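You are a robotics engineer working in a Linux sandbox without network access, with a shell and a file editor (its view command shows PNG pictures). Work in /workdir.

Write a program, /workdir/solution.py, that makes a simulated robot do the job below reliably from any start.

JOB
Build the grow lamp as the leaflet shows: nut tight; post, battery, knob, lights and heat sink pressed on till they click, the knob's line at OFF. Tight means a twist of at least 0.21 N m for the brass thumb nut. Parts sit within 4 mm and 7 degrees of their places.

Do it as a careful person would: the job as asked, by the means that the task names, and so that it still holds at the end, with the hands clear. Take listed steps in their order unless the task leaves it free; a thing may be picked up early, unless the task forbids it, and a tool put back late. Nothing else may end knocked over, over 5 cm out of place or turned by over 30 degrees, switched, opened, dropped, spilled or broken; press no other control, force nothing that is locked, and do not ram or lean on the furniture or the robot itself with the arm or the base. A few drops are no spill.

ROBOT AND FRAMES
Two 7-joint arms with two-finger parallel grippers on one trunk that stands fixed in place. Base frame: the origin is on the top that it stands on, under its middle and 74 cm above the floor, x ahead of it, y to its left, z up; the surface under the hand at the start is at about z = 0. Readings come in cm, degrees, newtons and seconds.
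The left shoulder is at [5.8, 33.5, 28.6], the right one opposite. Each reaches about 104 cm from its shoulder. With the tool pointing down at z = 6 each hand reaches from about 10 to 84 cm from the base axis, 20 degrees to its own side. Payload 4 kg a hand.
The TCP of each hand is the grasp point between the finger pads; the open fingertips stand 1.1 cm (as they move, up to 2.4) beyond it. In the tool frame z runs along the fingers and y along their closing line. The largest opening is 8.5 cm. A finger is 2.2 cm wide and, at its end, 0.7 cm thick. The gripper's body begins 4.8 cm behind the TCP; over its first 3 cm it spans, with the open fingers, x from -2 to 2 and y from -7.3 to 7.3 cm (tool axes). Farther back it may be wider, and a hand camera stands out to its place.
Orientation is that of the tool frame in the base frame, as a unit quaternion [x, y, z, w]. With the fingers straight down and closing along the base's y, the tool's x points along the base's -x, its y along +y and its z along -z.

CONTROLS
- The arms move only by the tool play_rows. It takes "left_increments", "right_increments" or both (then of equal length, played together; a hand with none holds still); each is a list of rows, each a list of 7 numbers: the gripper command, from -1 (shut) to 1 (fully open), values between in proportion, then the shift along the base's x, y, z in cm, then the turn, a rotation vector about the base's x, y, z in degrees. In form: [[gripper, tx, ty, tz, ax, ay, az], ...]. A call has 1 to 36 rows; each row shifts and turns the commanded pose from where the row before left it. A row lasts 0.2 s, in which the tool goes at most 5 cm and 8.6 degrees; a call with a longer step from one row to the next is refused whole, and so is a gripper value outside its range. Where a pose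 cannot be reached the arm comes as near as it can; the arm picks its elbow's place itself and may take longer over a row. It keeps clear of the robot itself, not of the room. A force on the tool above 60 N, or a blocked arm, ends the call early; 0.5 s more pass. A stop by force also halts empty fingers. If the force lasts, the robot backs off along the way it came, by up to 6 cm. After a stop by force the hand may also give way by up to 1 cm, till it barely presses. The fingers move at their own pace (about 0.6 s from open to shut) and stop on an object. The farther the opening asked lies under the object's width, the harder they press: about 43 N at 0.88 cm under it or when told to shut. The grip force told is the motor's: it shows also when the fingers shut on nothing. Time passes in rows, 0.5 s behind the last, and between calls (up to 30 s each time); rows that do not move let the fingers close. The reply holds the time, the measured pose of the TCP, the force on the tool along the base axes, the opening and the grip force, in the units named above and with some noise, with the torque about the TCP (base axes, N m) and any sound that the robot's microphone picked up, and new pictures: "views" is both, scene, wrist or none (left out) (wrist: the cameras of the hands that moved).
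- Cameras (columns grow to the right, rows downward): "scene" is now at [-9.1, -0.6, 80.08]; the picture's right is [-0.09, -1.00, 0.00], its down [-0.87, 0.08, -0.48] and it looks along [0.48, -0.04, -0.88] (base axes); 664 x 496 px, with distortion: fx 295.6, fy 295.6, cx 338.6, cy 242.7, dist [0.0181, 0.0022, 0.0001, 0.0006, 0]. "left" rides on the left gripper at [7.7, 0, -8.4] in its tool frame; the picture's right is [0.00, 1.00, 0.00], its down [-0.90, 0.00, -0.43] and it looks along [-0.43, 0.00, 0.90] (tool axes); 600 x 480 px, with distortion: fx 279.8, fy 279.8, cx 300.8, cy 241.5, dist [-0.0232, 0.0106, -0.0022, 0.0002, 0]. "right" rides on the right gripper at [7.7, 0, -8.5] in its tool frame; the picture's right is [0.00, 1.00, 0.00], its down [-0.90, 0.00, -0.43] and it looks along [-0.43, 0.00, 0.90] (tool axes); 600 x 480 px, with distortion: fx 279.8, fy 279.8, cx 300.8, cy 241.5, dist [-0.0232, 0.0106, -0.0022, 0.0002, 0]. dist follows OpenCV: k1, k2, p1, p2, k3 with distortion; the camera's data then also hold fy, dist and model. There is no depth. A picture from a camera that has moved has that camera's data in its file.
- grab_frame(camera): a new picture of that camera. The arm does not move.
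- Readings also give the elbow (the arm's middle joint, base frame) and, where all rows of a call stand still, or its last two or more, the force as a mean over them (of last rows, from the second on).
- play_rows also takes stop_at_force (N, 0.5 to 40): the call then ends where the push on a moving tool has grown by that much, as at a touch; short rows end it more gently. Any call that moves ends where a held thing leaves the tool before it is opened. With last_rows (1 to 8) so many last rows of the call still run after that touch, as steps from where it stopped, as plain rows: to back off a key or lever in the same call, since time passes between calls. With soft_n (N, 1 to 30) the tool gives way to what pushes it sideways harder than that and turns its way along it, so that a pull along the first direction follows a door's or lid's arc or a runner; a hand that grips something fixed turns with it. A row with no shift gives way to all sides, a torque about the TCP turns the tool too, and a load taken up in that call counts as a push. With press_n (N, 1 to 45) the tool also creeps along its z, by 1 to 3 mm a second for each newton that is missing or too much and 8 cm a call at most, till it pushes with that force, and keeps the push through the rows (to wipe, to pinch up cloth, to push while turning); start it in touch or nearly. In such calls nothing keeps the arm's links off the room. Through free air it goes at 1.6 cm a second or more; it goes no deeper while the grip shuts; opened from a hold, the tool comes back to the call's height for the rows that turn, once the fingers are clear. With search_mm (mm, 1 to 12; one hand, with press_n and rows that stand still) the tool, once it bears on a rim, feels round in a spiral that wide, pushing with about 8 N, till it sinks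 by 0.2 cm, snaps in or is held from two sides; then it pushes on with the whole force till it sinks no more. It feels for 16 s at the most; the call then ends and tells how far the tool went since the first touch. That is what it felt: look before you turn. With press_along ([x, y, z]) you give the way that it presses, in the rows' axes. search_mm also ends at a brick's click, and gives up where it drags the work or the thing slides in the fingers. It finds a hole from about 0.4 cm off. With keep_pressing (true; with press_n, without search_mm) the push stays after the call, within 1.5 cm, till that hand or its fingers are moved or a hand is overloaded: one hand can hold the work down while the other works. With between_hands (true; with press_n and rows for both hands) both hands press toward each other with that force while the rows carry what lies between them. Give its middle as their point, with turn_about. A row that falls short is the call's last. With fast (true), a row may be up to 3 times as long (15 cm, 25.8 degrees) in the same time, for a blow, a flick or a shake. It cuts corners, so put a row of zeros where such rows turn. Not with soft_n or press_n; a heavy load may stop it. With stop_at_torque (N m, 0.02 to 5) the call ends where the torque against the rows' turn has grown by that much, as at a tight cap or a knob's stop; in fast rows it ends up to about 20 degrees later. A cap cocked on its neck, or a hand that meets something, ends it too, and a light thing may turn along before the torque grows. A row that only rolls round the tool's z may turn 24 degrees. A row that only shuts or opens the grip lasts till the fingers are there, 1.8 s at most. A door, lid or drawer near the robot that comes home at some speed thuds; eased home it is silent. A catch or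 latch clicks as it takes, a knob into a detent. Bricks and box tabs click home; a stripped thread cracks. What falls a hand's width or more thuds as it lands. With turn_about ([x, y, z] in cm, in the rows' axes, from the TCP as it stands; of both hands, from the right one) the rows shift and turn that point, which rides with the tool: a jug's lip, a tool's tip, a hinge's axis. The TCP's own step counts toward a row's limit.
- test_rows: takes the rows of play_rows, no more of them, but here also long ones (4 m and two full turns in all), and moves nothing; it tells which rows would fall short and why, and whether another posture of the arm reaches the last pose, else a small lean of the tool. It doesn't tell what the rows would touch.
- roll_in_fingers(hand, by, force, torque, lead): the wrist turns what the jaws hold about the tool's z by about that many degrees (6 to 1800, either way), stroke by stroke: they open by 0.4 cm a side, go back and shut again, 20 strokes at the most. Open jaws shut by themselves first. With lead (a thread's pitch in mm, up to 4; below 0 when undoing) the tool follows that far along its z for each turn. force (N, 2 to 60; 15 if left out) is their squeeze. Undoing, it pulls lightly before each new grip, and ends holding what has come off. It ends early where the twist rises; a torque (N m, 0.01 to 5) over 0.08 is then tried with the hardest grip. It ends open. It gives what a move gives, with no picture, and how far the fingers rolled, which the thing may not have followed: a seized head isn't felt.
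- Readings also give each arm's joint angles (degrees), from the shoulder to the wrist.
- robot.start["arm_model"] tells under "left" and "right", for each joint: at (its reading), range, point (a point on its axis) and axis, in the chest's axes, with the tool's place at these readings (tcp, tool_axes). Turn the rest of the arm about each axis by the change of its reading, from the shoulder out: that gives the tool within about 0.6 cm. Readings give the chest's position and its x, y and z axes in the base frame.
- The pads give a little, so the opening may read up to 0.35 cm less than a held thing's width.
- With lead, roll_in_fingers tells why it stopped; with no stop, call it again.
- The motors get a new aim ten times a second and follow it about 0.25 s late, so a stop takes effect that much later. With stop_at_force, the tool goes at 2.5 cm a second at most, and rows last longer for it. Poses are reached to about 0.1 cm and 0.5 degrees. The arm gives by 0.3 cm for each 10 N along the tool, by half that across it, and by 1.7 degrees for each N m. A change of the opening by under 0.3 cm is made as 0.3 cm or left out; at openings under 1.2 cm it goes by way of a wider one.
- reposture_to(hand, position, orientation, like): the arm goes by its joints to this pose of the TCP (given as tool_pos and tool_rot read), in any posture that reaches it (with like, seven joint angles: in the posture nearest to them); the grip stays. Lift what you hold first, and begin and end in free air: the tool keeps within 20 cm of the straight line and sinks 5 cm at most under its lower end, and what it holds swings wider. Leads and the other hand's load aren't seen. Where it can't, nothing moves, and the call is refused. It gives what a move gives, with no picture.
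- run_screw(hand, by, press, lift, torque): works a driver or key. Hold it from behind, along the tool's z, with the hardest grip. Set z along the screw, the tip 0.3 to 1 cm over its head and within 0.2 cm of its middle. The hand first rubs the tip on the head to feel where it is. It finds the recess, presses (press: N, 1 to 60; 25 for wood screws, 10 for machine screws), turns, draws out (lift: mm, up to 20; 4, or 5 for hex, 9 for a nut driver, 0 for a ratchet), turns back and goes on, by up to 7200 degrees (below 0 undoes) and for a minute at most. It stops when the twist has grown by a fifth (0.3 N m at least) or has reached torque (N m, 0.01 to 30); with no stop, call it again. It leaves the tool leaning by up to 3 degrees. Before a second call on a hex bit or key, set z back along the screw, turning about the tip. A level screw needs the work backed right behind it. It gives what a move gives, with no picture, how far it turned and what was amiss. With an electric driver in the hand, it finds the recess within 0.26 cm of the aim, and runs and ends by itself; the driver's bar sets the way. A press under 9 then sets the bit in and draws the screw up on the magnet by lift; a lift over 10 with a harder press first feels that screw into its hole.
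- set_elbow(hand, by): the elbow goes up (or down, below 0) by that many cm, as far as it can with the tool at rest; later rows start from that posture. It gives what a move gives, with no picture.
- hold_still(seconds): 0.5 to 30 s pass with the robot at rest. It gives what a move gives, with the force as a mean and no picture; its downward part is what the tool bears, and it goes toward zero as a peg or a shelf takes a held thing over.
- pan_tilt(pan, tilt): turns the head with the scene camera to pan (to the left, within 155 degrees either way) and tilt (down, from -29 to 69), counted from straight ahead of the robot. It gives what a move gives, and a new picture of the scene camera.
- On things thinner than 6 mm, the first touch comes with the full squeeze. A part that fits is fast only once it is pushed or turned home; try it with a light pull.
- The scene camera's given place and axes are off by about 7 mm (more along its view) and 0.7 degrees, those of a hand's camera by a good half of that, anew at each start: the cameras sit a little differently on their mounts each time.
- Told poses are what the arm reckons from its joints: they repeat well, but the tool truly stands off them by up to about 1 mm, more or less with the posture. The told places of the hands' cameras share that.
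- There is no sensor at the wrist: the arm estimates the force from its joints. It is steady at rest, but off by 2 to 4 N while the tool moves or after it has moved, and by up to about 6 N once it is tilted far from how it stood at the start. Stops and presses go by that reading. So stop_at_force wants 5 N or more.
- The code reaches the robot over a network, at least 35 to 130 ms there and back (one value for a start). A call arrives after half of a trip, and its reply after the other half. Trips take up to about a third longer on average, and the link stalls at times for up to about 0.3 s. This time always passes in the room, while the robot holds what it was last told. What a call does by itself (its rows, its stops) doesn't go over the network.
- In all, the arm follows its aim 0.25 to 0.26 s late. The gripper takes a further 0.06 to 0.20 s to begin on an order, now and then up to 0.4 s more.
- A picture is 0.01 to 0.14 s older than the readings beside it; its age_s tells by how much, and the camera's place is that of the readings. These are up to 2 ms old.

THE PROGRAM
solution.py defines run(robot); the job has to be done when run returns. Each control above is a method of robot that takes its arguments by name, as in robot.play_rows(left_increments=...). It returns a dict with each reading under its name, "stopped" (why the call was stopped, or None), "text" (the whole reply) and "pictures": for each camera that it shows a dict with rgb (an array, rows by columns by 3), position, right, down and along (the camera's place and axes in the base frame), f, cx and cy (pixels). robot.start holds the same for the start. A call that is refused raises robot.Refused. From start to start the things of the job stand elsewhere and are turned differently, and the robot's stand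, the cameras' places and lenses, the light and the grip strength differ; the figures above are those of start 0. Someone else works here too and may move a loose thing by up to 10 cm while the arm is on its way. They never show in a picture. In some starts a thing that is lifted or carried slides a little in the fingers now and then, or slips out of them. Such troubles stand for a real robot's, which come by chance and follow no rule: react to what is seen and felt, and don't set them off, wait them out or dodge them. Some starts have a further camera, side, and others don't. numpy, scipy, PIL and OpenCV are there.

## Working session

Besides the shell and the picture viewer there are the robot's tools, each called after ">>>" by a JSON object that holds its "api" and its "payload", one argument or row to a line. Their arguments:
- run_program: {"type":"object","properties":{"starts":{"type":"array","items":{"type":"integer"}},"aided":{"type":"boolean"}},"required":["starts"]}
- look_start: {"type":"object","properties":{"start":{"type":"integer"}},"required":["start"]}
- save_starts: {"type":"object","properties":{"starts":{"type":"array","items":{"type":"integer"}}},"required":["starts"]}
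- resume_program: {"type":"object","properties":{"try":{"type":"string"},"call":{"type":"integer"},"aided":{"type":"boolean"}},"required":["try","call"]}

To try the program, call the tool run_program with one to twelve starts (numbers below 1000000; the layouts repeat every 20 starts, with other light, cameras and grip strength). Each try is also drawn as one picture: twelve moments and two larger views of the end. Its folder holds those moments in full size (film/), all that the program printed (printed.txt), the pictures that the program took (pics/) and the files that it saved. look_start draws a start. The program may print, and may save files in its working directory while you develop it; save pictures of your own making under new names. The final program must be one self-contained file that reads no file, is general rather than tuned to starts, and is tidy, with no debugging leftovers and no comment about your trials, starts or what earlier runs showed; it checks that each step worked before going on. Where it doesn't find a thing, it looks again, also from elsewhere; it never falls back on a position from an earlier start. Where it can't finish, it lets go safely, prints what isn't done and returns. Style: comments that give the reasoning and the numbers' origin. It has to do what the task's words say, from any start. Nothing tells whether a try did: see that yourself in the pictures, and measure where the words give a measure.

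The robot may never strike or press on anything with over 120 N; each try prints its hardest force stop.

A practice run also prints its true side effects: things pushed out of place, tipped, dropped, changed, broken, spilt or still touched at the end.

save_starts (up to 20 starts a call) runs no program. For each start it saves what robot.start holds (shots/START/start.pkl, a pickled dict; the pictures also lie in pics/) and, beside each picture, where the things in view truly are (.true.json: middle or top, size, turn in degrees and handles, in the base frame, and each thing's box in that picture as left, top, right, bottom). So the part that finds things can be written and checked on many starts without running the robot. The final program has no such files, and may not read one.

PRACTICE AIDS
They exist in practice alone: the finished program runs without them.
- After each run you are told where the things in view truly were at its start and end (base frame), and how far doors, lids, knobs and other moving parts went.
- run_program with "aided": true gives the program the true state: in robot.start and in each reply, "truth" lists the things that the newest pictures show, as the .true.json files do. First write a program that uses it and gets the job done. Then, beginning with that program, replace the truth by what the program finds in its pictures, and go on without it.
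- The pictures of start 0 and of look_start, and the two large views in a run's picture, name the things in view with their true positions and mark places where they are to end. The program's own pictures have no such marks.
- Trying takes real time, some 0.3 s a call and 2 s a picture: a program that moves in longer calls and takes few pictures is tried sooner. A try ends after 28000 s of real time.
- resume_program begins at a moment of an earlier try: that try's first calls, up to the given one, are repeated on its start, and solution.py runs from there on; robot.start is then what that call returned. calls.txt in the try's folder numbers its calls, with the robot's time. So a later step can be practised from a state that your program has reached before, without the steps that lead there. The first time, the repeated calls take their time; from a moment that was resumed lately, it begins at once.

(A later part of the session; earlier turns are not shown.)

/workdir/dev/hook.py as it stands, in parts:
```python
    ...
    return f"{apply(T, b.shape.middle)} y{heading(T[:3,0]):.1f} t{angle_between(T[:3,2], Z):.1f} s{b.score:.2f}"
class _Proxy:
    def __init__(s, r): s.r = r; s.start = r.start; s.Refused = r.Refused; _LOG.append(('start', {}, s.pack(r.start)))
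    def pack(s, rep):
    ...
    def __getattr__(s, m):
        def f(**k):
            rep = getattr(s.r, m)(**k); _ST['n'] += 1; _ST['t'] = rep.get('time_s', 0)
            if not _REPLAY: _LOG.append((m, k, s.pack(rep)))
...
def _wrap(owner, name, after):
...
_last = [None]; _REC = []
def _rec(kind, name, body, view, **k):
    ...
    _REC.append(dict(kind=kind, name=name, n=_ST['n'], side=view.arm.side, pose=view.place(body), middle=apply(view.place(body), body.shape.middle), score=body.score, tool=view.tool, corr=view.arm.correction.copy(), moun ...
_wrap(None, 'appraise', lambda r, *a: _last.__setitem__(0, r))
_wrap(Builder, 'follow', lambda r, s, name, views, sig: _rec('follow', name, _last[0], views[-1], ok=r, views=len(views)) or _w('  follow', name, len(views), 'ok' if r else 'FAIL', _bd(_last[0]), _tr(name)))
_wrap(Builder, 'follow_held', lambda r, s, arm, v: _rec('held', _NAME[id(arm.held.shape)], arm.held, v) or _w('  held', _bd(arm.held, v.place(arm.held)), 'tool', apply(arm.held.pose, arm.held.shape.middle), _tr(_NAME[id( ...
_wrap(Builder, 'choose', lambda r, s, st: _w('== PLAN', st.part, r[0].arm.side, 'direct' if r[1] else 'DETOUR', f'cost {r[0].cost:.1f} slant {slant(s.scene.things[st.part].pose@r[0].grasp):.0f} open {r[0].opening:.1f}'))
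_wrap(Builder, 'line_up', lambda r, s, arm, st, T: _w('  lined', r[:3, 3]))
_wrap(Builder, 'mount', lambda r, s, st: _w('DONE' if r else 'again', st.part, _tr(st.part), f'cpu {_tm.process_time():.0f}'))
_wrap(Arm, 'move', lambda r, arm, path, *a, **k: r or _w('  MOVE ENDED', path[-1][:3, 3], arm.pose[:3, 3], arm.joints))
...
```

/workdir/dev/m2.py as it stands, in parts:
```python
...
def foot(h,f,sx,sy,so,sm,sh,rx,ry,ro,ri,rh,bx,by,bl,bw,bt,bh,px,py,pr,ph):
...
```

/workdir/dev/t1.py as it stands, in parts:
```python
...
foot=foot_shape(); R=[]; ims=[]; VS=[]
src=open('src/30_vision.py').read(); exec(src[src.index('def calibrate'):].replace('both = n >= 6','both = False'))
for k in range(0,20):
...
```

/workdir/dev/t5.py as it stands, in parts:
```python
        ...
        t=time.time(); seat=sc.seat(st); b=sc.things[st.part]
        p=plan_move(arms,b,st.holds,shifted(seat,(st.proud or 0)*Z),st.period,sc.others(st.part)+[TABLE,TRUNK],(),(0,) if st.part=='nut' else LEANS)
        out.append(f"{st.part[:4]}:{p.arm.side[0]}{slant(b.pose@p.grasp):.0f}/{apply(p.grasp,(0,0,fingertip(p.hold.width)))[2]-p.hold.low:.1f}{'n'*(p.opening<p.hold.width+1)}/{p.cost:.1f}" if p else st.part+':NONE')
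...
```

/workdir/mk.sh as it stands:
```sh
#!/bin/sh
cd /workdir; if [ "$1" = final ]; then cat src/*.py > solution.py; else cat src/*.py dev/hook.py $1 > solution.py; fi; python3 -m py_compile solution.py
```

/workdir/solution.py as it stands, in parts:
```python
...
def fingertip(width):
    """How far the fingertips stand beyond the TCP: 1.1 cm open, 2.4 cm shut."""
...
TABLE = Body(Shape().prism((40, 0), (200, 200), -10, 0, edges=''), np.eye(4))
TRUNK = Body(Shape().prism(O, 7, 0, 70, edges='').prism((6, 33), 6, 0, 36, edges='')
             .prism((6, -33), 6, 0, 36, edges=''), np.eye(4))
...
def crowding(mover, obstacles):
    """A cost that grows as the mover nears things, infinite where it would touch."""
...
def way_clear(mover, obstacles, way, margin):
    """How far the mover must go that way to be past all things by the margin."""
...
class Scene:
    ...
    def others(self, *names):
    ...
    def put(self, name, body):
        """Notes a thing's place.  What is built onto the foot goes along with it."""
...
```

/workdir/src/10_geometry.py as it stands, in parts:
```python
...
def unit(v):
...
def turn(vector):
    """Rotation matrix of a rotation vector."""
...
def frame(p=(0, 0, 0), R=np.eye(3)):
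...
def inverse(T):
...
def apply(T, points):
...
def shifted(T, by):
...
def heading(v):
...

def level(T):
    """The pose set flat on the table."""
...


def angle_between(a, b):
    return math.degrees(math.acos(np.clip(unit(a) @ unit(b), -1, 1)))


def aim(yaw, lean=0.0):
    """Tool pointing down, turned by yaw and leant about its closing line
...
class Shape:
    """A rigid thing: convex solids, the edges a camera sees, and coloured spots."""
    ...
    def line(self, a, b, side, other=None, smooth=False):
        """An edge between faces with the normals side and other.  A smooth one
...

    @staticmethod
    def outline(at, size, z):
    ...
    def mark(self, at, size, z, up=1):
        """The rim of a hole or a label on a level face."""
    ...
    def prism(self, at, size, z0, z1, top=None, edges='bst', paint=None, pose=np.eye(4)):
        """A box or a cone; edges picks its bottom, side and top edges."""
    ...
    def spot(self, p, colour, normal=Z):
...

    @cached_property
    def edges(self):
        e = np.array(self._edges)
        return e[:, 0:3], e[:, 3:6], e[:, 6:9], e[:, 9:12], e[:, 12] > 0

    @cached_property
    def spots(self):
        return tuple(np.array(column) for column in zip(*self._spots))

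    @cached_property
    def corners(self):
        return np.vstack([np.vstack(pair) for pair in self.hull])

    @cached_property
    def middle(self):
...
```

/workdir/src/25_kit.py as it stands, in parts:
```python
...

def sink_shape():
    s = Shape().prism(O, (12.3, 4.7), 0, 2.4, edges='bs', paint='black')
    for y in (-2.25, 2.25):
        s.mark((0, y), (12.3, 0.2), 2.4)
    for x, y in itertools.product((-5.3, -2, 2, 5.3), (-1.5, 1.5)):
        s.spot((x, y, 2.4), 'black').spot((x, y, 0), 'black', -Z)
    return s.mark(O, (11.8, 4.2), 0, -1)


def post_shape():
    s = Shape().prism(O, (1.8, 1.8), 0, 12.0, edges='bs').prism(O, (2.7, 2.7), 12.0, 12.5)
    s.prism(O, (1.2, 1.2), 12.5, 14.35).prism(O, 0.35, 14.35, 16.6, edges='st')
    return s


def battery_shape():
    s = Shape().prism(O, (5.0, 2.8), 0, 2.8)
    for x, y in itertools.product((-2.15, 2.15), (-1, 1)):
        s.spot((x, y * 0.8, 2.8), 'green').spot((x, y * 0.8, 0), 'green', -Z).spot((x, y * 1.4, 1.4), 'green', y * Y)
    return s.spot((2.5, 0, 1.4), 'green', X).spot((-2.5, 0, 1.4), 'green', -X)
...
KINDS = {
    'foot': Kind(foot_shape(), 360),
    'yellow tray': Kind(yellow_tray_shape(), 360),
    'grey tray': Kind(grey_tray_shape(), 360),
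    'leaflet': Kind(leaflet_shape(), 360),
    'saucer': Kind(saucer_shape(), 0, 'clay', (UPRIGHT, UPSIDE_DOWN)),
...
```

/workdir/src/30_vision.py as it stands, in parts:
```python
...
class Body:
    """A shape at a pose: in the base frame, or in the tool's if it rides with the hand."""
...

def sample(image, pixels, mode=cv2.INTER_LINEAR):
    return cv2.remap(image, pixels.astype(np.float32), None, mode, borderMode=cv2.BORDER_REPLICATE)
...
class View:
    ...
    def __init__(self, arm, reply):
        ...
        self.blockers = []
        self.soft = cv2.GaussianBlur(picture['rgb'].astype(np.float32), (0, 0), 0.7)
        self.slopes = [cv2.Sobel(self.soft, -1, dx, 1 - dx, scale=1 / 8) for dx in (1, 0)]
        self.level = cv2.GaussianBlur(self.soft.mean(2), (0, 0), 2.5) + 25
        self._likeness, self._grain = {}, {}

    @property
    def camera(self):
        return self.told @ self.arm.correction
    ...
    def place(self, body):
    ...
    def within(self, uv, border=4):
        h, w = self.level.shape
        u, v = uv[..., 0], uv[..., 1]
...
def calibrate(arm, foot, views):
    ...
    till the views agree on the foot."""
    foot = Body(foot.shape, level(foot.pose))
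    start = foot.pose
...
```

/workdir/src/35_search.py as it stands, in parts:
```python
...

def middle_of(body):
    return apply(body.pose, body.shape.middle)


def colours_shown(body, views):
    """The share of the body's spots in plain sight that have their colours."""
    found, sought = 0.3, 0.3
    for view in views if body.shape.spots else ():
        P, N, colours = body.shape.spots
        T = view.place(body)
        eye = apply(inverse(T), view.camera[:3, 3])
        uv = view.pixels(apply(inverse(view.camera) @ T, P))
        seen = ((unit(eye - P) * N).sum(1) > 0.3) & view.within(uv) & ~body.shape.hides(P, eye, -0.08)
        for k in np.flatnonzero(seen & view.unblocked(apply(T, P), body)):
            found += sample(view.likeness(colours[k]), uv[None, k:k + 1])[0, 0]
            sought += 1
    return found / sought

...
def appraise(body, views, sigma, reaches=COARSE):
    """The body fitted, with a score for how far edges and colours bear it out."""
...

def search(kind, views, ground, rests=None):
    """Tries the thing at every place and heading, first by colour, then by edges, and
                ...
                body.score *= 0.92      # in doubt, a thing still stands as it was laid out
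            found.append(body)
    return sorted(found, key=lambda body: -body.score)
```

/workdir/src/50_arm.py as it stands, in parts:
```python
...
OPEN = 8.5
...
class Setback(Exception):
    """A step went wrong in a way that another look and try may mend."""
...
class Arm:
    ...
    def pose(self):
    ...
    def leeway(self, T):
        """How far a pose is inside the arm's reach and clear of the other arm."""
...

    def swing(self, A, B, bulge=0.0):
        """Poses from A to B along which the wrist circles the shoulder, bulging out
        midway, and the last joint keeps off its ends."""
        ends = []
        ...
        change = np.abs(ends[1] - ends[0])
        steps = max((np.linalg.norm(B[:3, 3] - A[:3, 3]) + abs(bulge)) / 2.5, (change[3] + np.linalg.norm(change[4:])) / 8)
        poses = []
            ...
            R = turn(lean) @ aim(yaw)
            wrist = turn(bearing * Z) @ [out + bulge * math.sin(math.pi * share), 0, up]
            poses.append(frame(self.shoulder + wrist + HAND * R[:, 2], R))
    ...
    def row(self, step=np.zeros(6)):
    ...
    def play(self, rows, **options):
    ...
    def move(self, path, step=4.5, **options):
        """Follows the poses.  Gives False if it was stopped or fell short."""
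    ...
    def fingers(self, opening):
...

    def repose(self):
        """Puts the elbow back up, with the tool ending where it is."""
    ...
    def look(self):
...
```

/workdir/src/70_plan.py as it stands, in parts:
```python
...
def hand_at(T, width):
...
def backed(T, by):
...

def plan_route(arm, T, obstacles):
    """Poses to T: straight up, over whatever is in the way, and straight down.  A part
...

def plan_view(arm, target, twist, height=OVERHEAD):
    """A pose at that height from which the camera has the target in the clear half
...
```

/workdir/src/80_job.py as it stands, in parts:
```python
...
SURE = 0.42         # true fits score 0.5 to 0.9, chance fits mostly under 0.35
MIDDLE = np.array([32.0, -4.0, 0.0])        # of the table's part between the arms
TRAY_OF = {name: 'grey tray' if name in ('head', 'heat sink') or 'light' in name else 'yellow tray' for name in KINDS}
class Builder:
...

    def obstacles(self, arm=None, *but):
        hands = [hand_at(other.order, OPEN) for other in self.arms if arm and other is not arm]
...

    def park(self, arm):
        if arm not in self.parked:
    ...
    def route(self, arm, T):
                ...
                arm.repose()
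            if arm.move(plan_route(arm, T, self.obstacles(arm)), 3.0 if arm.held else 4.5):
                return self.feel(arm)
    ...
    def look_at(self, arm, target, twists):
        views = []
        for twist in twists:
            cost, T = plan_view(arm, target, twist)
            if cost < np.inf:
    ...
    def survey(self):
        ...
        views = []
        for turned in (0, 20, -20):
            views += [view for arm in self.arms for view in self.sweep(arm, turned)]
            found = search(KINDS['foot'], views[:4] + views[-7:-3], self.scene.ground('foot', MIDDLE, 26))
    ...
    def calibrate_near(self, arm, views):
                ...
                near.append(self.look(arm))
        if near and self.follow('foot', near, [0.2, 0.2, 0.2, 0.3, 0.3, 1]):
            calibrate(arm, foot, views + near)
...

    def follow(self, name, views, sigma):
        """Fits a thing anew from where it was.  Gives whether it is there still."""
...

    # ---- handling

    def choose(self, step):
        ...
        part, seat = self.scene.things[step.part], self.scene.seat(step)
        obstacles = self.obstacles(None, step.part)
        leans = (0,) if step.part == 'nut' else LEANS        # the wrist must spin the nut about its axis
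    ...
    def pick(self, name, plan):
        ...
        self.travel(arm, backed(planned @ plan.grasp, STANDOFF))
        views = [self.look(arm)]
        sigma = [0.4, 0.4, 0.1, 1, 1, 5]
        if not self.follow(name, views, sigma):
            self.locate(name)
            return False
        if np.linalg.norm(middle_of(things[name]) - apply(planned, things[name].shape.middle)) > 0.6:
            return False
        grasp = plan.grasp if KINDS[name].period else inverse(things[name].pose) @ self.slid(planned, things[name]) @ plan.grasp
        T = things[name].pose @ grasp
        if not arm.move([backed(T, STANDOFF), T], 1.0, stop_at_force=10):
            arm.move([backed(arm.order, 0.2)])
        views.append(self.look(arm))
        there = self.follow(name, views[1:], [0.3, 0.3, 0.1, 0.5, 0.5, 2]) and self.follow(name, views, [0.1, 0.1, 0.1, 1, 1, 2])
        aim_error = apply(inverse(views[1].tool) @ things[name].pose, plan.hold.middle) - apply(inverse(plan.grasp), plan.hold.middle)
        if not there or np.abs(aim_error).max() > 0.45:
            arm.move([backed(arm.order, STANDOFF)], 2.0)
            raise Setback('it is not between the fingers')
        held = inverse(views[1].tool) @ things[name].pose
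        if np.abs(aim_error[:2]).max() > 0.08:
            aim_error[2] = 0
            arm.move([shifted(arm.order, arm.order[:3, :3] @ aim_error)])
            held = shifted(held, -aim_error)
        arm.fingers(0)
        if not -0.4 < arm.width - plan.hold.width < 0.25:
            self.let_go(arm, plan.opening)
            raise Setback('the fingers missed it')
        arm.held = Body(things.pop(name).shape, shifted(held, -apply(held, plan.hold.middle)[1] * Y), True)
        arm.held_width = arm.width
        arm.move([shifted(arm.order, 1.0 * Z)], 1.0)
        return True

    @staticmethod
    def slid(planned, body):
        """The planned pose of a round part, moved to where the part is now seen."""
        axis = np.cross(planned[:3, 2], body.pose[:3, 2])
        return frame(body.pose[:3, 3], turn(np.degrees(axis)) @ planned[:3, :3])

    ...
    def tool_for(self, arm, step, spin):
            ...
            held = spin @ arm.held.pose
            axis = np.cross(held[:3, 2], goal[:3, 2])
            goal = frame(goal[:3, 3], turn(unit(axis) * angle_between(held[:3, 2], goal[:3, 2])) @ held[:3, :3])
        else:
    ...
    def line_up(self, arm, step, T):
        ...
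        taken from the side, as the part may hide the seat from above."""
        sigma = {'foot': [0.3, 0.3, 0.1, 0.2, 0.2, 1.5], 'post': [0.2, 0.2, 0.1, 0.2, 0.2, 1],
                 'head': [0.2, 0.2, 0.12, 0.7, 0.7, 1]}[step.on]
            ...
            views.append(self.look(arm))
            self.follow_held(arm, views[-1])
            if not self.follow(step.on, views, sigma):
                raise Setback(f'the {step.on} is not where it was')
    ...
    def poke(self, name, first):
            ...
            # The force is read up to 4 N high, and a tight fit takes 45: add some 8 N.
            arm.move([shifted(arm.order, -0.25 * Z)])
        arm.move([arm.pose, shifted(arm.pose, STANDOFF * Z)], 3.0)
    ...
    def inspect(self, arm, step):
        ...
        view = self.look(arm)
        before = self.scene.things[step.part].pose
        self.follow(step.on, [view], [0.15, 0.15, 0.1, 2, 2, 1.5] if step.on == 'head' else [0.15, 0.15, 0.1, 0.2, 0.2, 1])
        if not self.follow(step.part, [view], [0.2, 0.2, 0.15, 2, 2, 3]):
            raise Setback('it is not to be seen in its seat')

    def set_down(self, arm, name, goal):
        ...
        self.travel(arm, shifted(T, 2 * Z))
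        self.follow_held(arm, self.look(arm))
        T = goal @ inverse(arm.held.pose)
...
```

View /workdir/view/a.png

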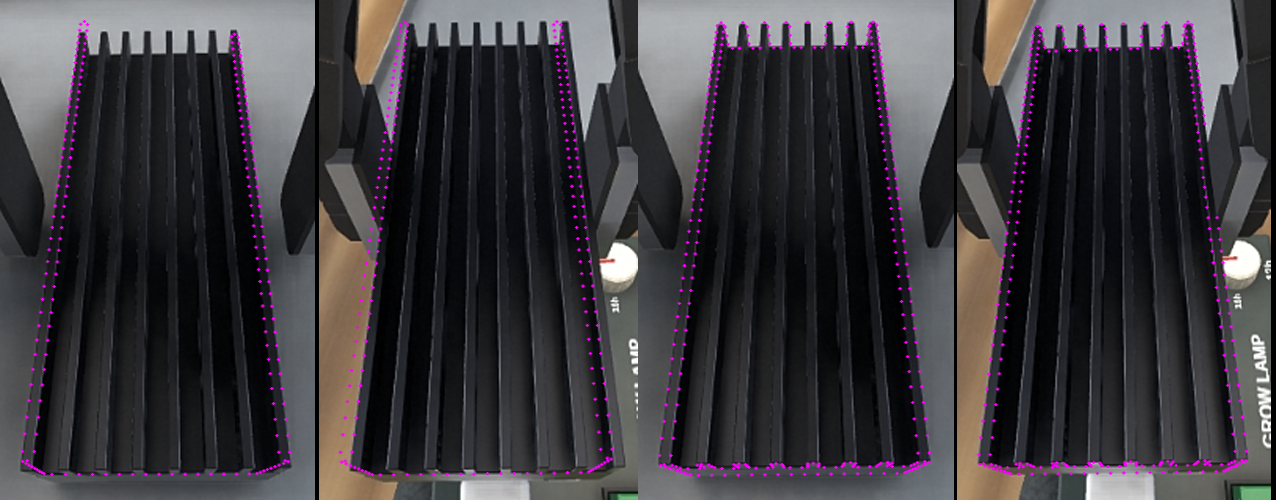

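```bash
cd /workdir && cat > dev/ed.py <<'E'
def sub(f,a,b,n=1):
    f='/workdir/'+f; s=open(f).read(); assert s.count(a)>=1,(f,a); open(f,'w').write(s.replace(a,b,n))
def between(f,a,b,new):
    f='/workdir/'+f; s=open(f).read(); i=s.index(a); j=s.index(b,i+1) if b else len(s); open(f,'w').write(s[:i]+new+s[j:])
E
cd dev && python3 - <<'E'
from ed import *
between('src/25_kit.py','def sink_shape','def post_shape','''def sink_shape():
    """A hollow lid with eight fins; of the inner ones only the ends show well."""
    s = Shape().prism(O, (12.3, 4.7), 0, 1.6, edges='bs', paint='black').mark(O, (11.8, 4.2), 0, -1)
    fins = np.linspace(-2.25, 2.25, 8)
    for y in fins[[0, -1]]:
        s.prism((0, y), (12.3, 0.2), 1.6, 2.4, edges='st')
    for x in (-6.15, 6.15):
        for a, b in zip(fins, fins[1:]):
            s.line((x, a + 0.1, 1.6), (x, b - 0.1, 1.6), Z, x * X)
        for y in fins[1:-1]:
            s.line((x, y - 0.1, 2.4), (x, y + 0.1, 2.4), Z, x * X)
            for side in (-0.1, 0.1):
                s.line((x, y + side, 1.6), (x, y + side, 2.4), side * Y, x * X)
    for x, y in itertools.product((-5.3, -2, 2, 5.3), (-1.3, 1.3)):
        s.spot((x, y, 2.0), 'black').spot((x, y, 0), 'black', -Z)
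    return s


''')
between('src/10_geometry.py','def level(T)','def angle_between','')
sub('src/10_geometry.py','def aim(yaw','''def turn_onto(a, b):
    """The least rotation that takes direction a to direction b."""
    return turn(unit(np.cross(a, b)) * angle_between(a, b))


def aim(yaw''')
f='src/30_vision.py'
sub(f,'''def sample(image''','''def middle_of(body):
    return apply(body.pose, body.shape.middle)


def squared(body, normal):
    """The body turned about its middle to lie true against a face with that normal
    (the table, a finger's pad), if that takes less than 8 degrees."""
    own = normal @ body.pose[:3, :3]
    R = body.pose[:3, :3] @ turn_onto(np.where(np.abs(own) < 0.14, 0, own), own)
    return Body(body.shape, frame(middle_of(body) - R @ body.shape.middle, R), body.in_hand, body.score)


def on_table(body):
    return Body(body.shape, frame(body.pose[:3, 3] * [1, 1, 0], turn(heading(body.pose[:3, 0]) * Z)))


def sample(image''')
sub(f,"foot = Body(foot.shape, level(foot.pose))","foot = on_table(foot)")
sub(f,"""        self._likeness, self._grain = {}, {}

""","""        self.forget()

    def forget(self):
        \"\"\"Frees the maps that a search has made.\"\"\"
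        self._likeness, self._grain = {}, {}

""")
sub(f,"""        self.soft = cv2.GaussianBlur(picture['rgb'].astype(np.float32), (0, 0), 0.7)
        self.slopes = [cv2.Sobel(self.soft, -1, dx, 1 - dx, scale=1 / 8) for dx in (1, 0)]
        self.level = cv2.GaussianBlur(self.soft.mean(2), (0, 0), 2.5) + 25
""","")
sub(f,"""    @property
    def camera(self):""","""    @cached_property
    def soft(self):
        return cv2.GaussianBlur(self.lens['rgb'].astype(np.float32), (0, 0), 0.7)

    @cached_property
    def slopes(self):
        return [cv2.Sobel(self.soft, -1, dx, 1 - dx, scale=1 / 8) for dx in (1, 0)]

    @cached_property
    def level(self):
        return cv2.GaussianBlur(self.soft.mean(2), (0, 0), 2.5) + 25

    @property
    def camera(self):""")
sub(f,"h, w = self.level.shape","h, w = self.lens['rgb'].shape[:2]",2)
f='src/35_search.py'
between(f,'def middle_of','def colours_shown','')
sub(f,'''            found.append(body)
    return''','''            found.append(body)
    for view in views:
        view.forget()
    return''')
sub(f,'''def search(kind''','''def refit(body, views, sigmas):
    """The body fitted with the least of these freedoms that explains the pictures
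    nearly as well as any, as a free fit also follows every glint and shadow."""
    best = None
    for sigma in sigmas:
        other = appraise(best or body, views, sigma)
        if best is None or other.score > 1.15 * best.score + 0.04:
            best = other
    return best


def search(kind''')
f='src/50_arm.py'
sub(f,'''    def swing(self, A, B, bulge=0.0):
        """Poses from A to B along which the wrist circles the shoulder, bulging out
        midway, and the last joint keeps off its ends."""''','''    def swing(self, A, B, bulge=0.0):
        """Poses from A to B along which the wrist circles the shoulder, bulging forward
        midway, and the last joint keeps off its ends."""''')
sub(f,"+ abs(bulge)) / 2.5","+ 2 * abs(bulge)) / 2.5")
sub(f,"[out + bulge * math.sin(math.pi * share), 0, up]","[out, 0, up] + bulge * math.sqrt(4 * share * (1 - share)) * X")
sub(f,'''    def repose(self):''','''    def shove(self, by):
        """Orders the pressing tool that much deeper."""
        self.order = shifted(self.order, -by * Z)
        if self.play([self.row(np.r_[-by * Z, 0, 0, 0])])['stopped']:
            self.order = self.pose

    def repose(self):''')
f='src/70_plan.py'
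between(f,'def plan_route','def plan_view','''def plan_route(arm, T, obstacles, walls):
    """Poses to T: straight up, over the obstacles and round the walls, and straight
    down.  A part is carried low, and round tall things rather than over them."""
    best, width = (np.inf, None), max(arm.width, arm.opening)
    for bulge in (0, 6, -6, 12, -12):
        poses = arm.swing(arm.order, T, bulge)
        lifts = []
        for P in poses:
            movers = [hand_at(P, width)] + ([Body(arm.held.shape, P @ arm.held.pose)] if arm.held else [])
            lifts.append(max(way_clear(mover, obstacles, Z, 1.3 if arm.held else 2.0) for mover in movers))
        # The arm follows a quarter of a second late and cuts corners: so it rises two
        # poses early, sinks as many late, and waits a row at either end.
        heights = np.array([P[2, 3] for P in poses])
        tops = np.where(np.array(lifts) > 0, heights + lifts, 0)
        lifts = np.maximum(maximum_filter(tops, 5, mode='nearest') - heights, 0)
        poses = [shifted(P, lift * Z) for P, lift in zip(poses, lifts)]
        beyond = sum(arm.leeway(P) < -1 or crowding(hand_at(P, width), walls) == np.inf for P in poses)
        cost = lifts.mean() + abs(bulge) / 6 + 10 * beyond
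        best = min(best, (cost, poses[:1] + poses + poses[-1:] + [T]), key=lambda option: option[0])
        if not beyond and (lifts.max() < 4 or not arm.held):
            break
    return best[1]


''')
f='src/80_job.py'
between(f,'    def obstacles','    def park','''    def obstacles(self, *but):
        return self.scene.others(*but) + [TABLE, TRUNK]

''')
sub(f,"""            if arm.move(plan_route(arm, T, self.obstacles(arm)), 3.0""","""            walls = [TRUNK] + [hand_at(other.order, OPEN) for other in self.arms if other is not arm]
            if arm.move(plan_route(arm, T, self.scene.others() + [TABLE], walls), 3.0""")
sub(f,"self.obstacles(arm)","self.obstacles()",9); sub(f,"self.obstacles(None, ","self.obstacles(",9)
sub(f,"""        views = []
        for turned in (0, 20, -20):
            views += [view for""","""        for turned in (0, 20, -20):
            views = [view for""")
sub(f,"self.follow('foot', near, [0.2, 0.2, 0.2, 0.3, 0.3, 1])","self.follow('foot', near)")
between(f,'    def follow(self','    # ---- handling','''    def follow(self, name, views):
        """Fits a thing anew from where it was.  Gives whether it is there still."""
        last = self.scene.things[name]
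        if name == 'foot':
            body = appraise(on_table(last), views, [0.3, 0.3, 0.1, 0.1, 0.1, 1.5])
        else:
            body = refit(squared(last, Z), views, ([0.3, 0.3, 0.08, 0.15, 0.15, 3], [0.3, 0.3, 0.3, 3, 3, 3]))
        if body.score > SURE:
            self.scene.put(name, body)
        return body.score > SURE

    def follow_held(self, arm, views):
        """Measures how the part lies in the fingers.  One camera tells its depth and tilt
        less well than the table did on which it stood, so these stand unless it has slid."""
        self.feel(arm)
        best = refit(arm.held, views, (HELD_FAST, HELD_LOOSE))
        if best.score < max(SURE, 0.7 * arm.held.score):
            pivot = frame(Z * (fingertip(arm.width) - 0.5))
            for x, z, tilt in itertools.product((0, -0.5, 0.5), (0, 0.5, 1.0), (0, -15, 15)):
                T = shifted(pivot @ frame(R=turn(tilt * Y)) @ inverse(pivot) @ arm.held.pose, (x, 0, z))
                other = appraise(Body(arm.held.shape, T, True), views, HELD_LOOSE)
                if other.score > 1.15 * best.score + 0.04:
                    best = other
        if best.score < 0.3:
            raise Setback('it cannot be made out in the fingers')
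        arm.held = best
        self.note_blockers(views, best)

''')
sub(f,"MIDDLE = np","""# How far a held part may be off: the pads fix its y and its turn about x.
HELD_FAST, HELD_LOOSE = [0.08, 0.06, 0.02, 0.15, 0.3, 1], [0.3, 0.06, 0.3, 0.3, 3, 2]
MIDDLE = np""")
between(f,"        views = [self.look(arm)]\n        sigma","    @staticmethod",'''        views = [self.look(arm)]
        if not self.follow(name, views):
            self.locate(name)
            return False
        if np.linalg.norm(middle_of(things[name]) - apply(planned, things[name].shape.middle)) > 0.6:
            return False
        T = (things[name].pose if KINDS[name].period else self.slid(planned, things[name])) @ plan.grasp
        if not arm.move([backed(T, STANDOFF), T], 1.0, stop_at_force=10):
            arm.move([backed(arm.order, 0.2)])
        views.append(self.look(arm))
        there = self.follow(name, views[1:]) and self.follow(name, views)
        held = inverse(views[1].tool) @ things[name].pose
        aim_error = apply(held, plan.hold.middle) - apply(inverse(plan.grasp), plan.hold.middle)
        if not there or np.abs(aim_error).max() > 0.45:
            arm.move([backed(arm.order, STANDOFF)], 2.0)
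            raise Setback('it is not between the fingers')
        if np.abs(aim_error[:2]).max() > 0.08:
            aim_error[2] = 0
            arm.move([shifted(arm.order, arm.order[:3, :3] @ aim_error)])
            held = shifted(held, -aim_error)
        arm.fingers(0)
        if not -0.4 < arm.width - plan.hold.width < 0.25:
            self.let_go(arm, plan.opening)
            raise Setback('the fingers missed it')
        held = shifted(held, -apply(held, plan.hold.middle)[1] * Y)
        arm.held, arm.held_width = squared(Body(things.pop(name).shape, held, True), Y), arm.width
        arm.move([shifted(arm.order, 1.0 * Z)], 1.0)
        self.follow_held(arm, [self.look(arm)])
        return True

''')
sub(f,"""        axis = np.cross(planned[:3, 2], body.pose[:3, 2])
        return frame(body.pose[:3, 3], turn(np.degrees(axis)) @ planned[:3, :3])""","""        return frame(body.pose[:3, 3], turn_onto(planned[:3, 2], body.pose[:3, 2]) @ planned[:3, :3])""")
sub(f,"""            axis = np.cross(held[:3, 2], goal[:3, 2])
            goal = frame(goal[:3, 3], turn(unit(axis) * angle_between(held[:3, 2], goal[:3, 2])) @ held[:3, :3])""","""            goal = frame(goal[:3, 3], turn_onto(held[:3, 2], goal[:3, 2]) @ held[:3, :3])""")
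between(f,"        sigma = {'foot'","        hover =","")
sub(f,"self.follow_held(arm, views[-1])","self.follow_held(arm, views[-2:])")
sub(f,"self.follow(step.on, views, sigma)","self.follow(step.on, views)")
sub(f,"arm.move([shifted(arm.order, -0.25 * Z)])","arm.shove(0.25)")
between(f,"        before = self.scene","            raise Setback('it is not to be seen","""        self.follow(step.on, [view])
        if not self.follow(step.part, [view]):
""")
sub(f,"self.follow_held(arm, self.look(arm))","self.follow_held(arm, [self.look(arm)])")
f='dev/hook.py'
sub(f,"lambda r, s, name, views, sig:","lambda r, s, name, views:")
sub(f,"_wrap(None, 'appraise', lambda r, *a: _last.__setitem__(0, r))","_wrap(None, 'appraise', lambda r, *a: _last.__setitem__(0, r))\n_wrap(None, 'refit', lambda r, *a: _last.__setitem__(0, r))")
sub(f,"lambda r, s, arm, v: _rec('held', _NAME[id(arm.held.shape)], arm.held, v)","lambda r, s, arm, v: _rec('held', _NAME[id(arm.held.shape)], arm.held, v[-1])")
sub(f,"v.place(arm.held)","v[-1].place(arm.held)")
sub(f,"            rep = getattr(s.r, m)(**k);","            _unlock(); rep = getattr(s.r, m)(**k);")
sub(f,"class _Proxy:","""import fcntl as _fc, weakref as _wr, resource as _rs, ctypes as _ct
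_LK = []; _VS = _wr.WeakSet()
def _lock(views):
    _VS.update(views)
    while not _LK and len(views) > 5 and not _REPLAY:
        for i in (0, 1):
            f = open(f'/tmp/devlock{i}', 'w')
            try: _fc.flock(f, _fc.LOCK_EX | _fc.LOCK_NB); _LK.append(f); return
            except OSError: f.close()
        import select; select.select([], [], [], 1.0)
def _unlock():
    if _LK:
        for v in _VS:
            for a in ('soft', 'slopes', 'level', 'open_pixels'): v.__dict__.pop(a, None)
        _ct.CDLL('libc.so.6').malloc_trim(0); _LK.pop().close()
_search = search
def search(kind, views, *a): _lock(views); return _search(kind, views, *a)
class _Proxy:""")
sub(f,"f'cpu {_tm.process_time():.0f}'","f'cpu {_tm.process_time():.0f} mb {_rs.getrusage(0).ru_maxrss >> 10}'")
sub('dev/t5.py','sc.others(st.part)+[TABLE,TRUNK]','sc.others(st.part)+[TABLE,TRUNK]')
E
cd .. && grep -n "sigma" src/80_job.py; ./mk.sh && python3 -m pyflakes solution.py 2>/dev/null | head
```

```text
(no output)
```

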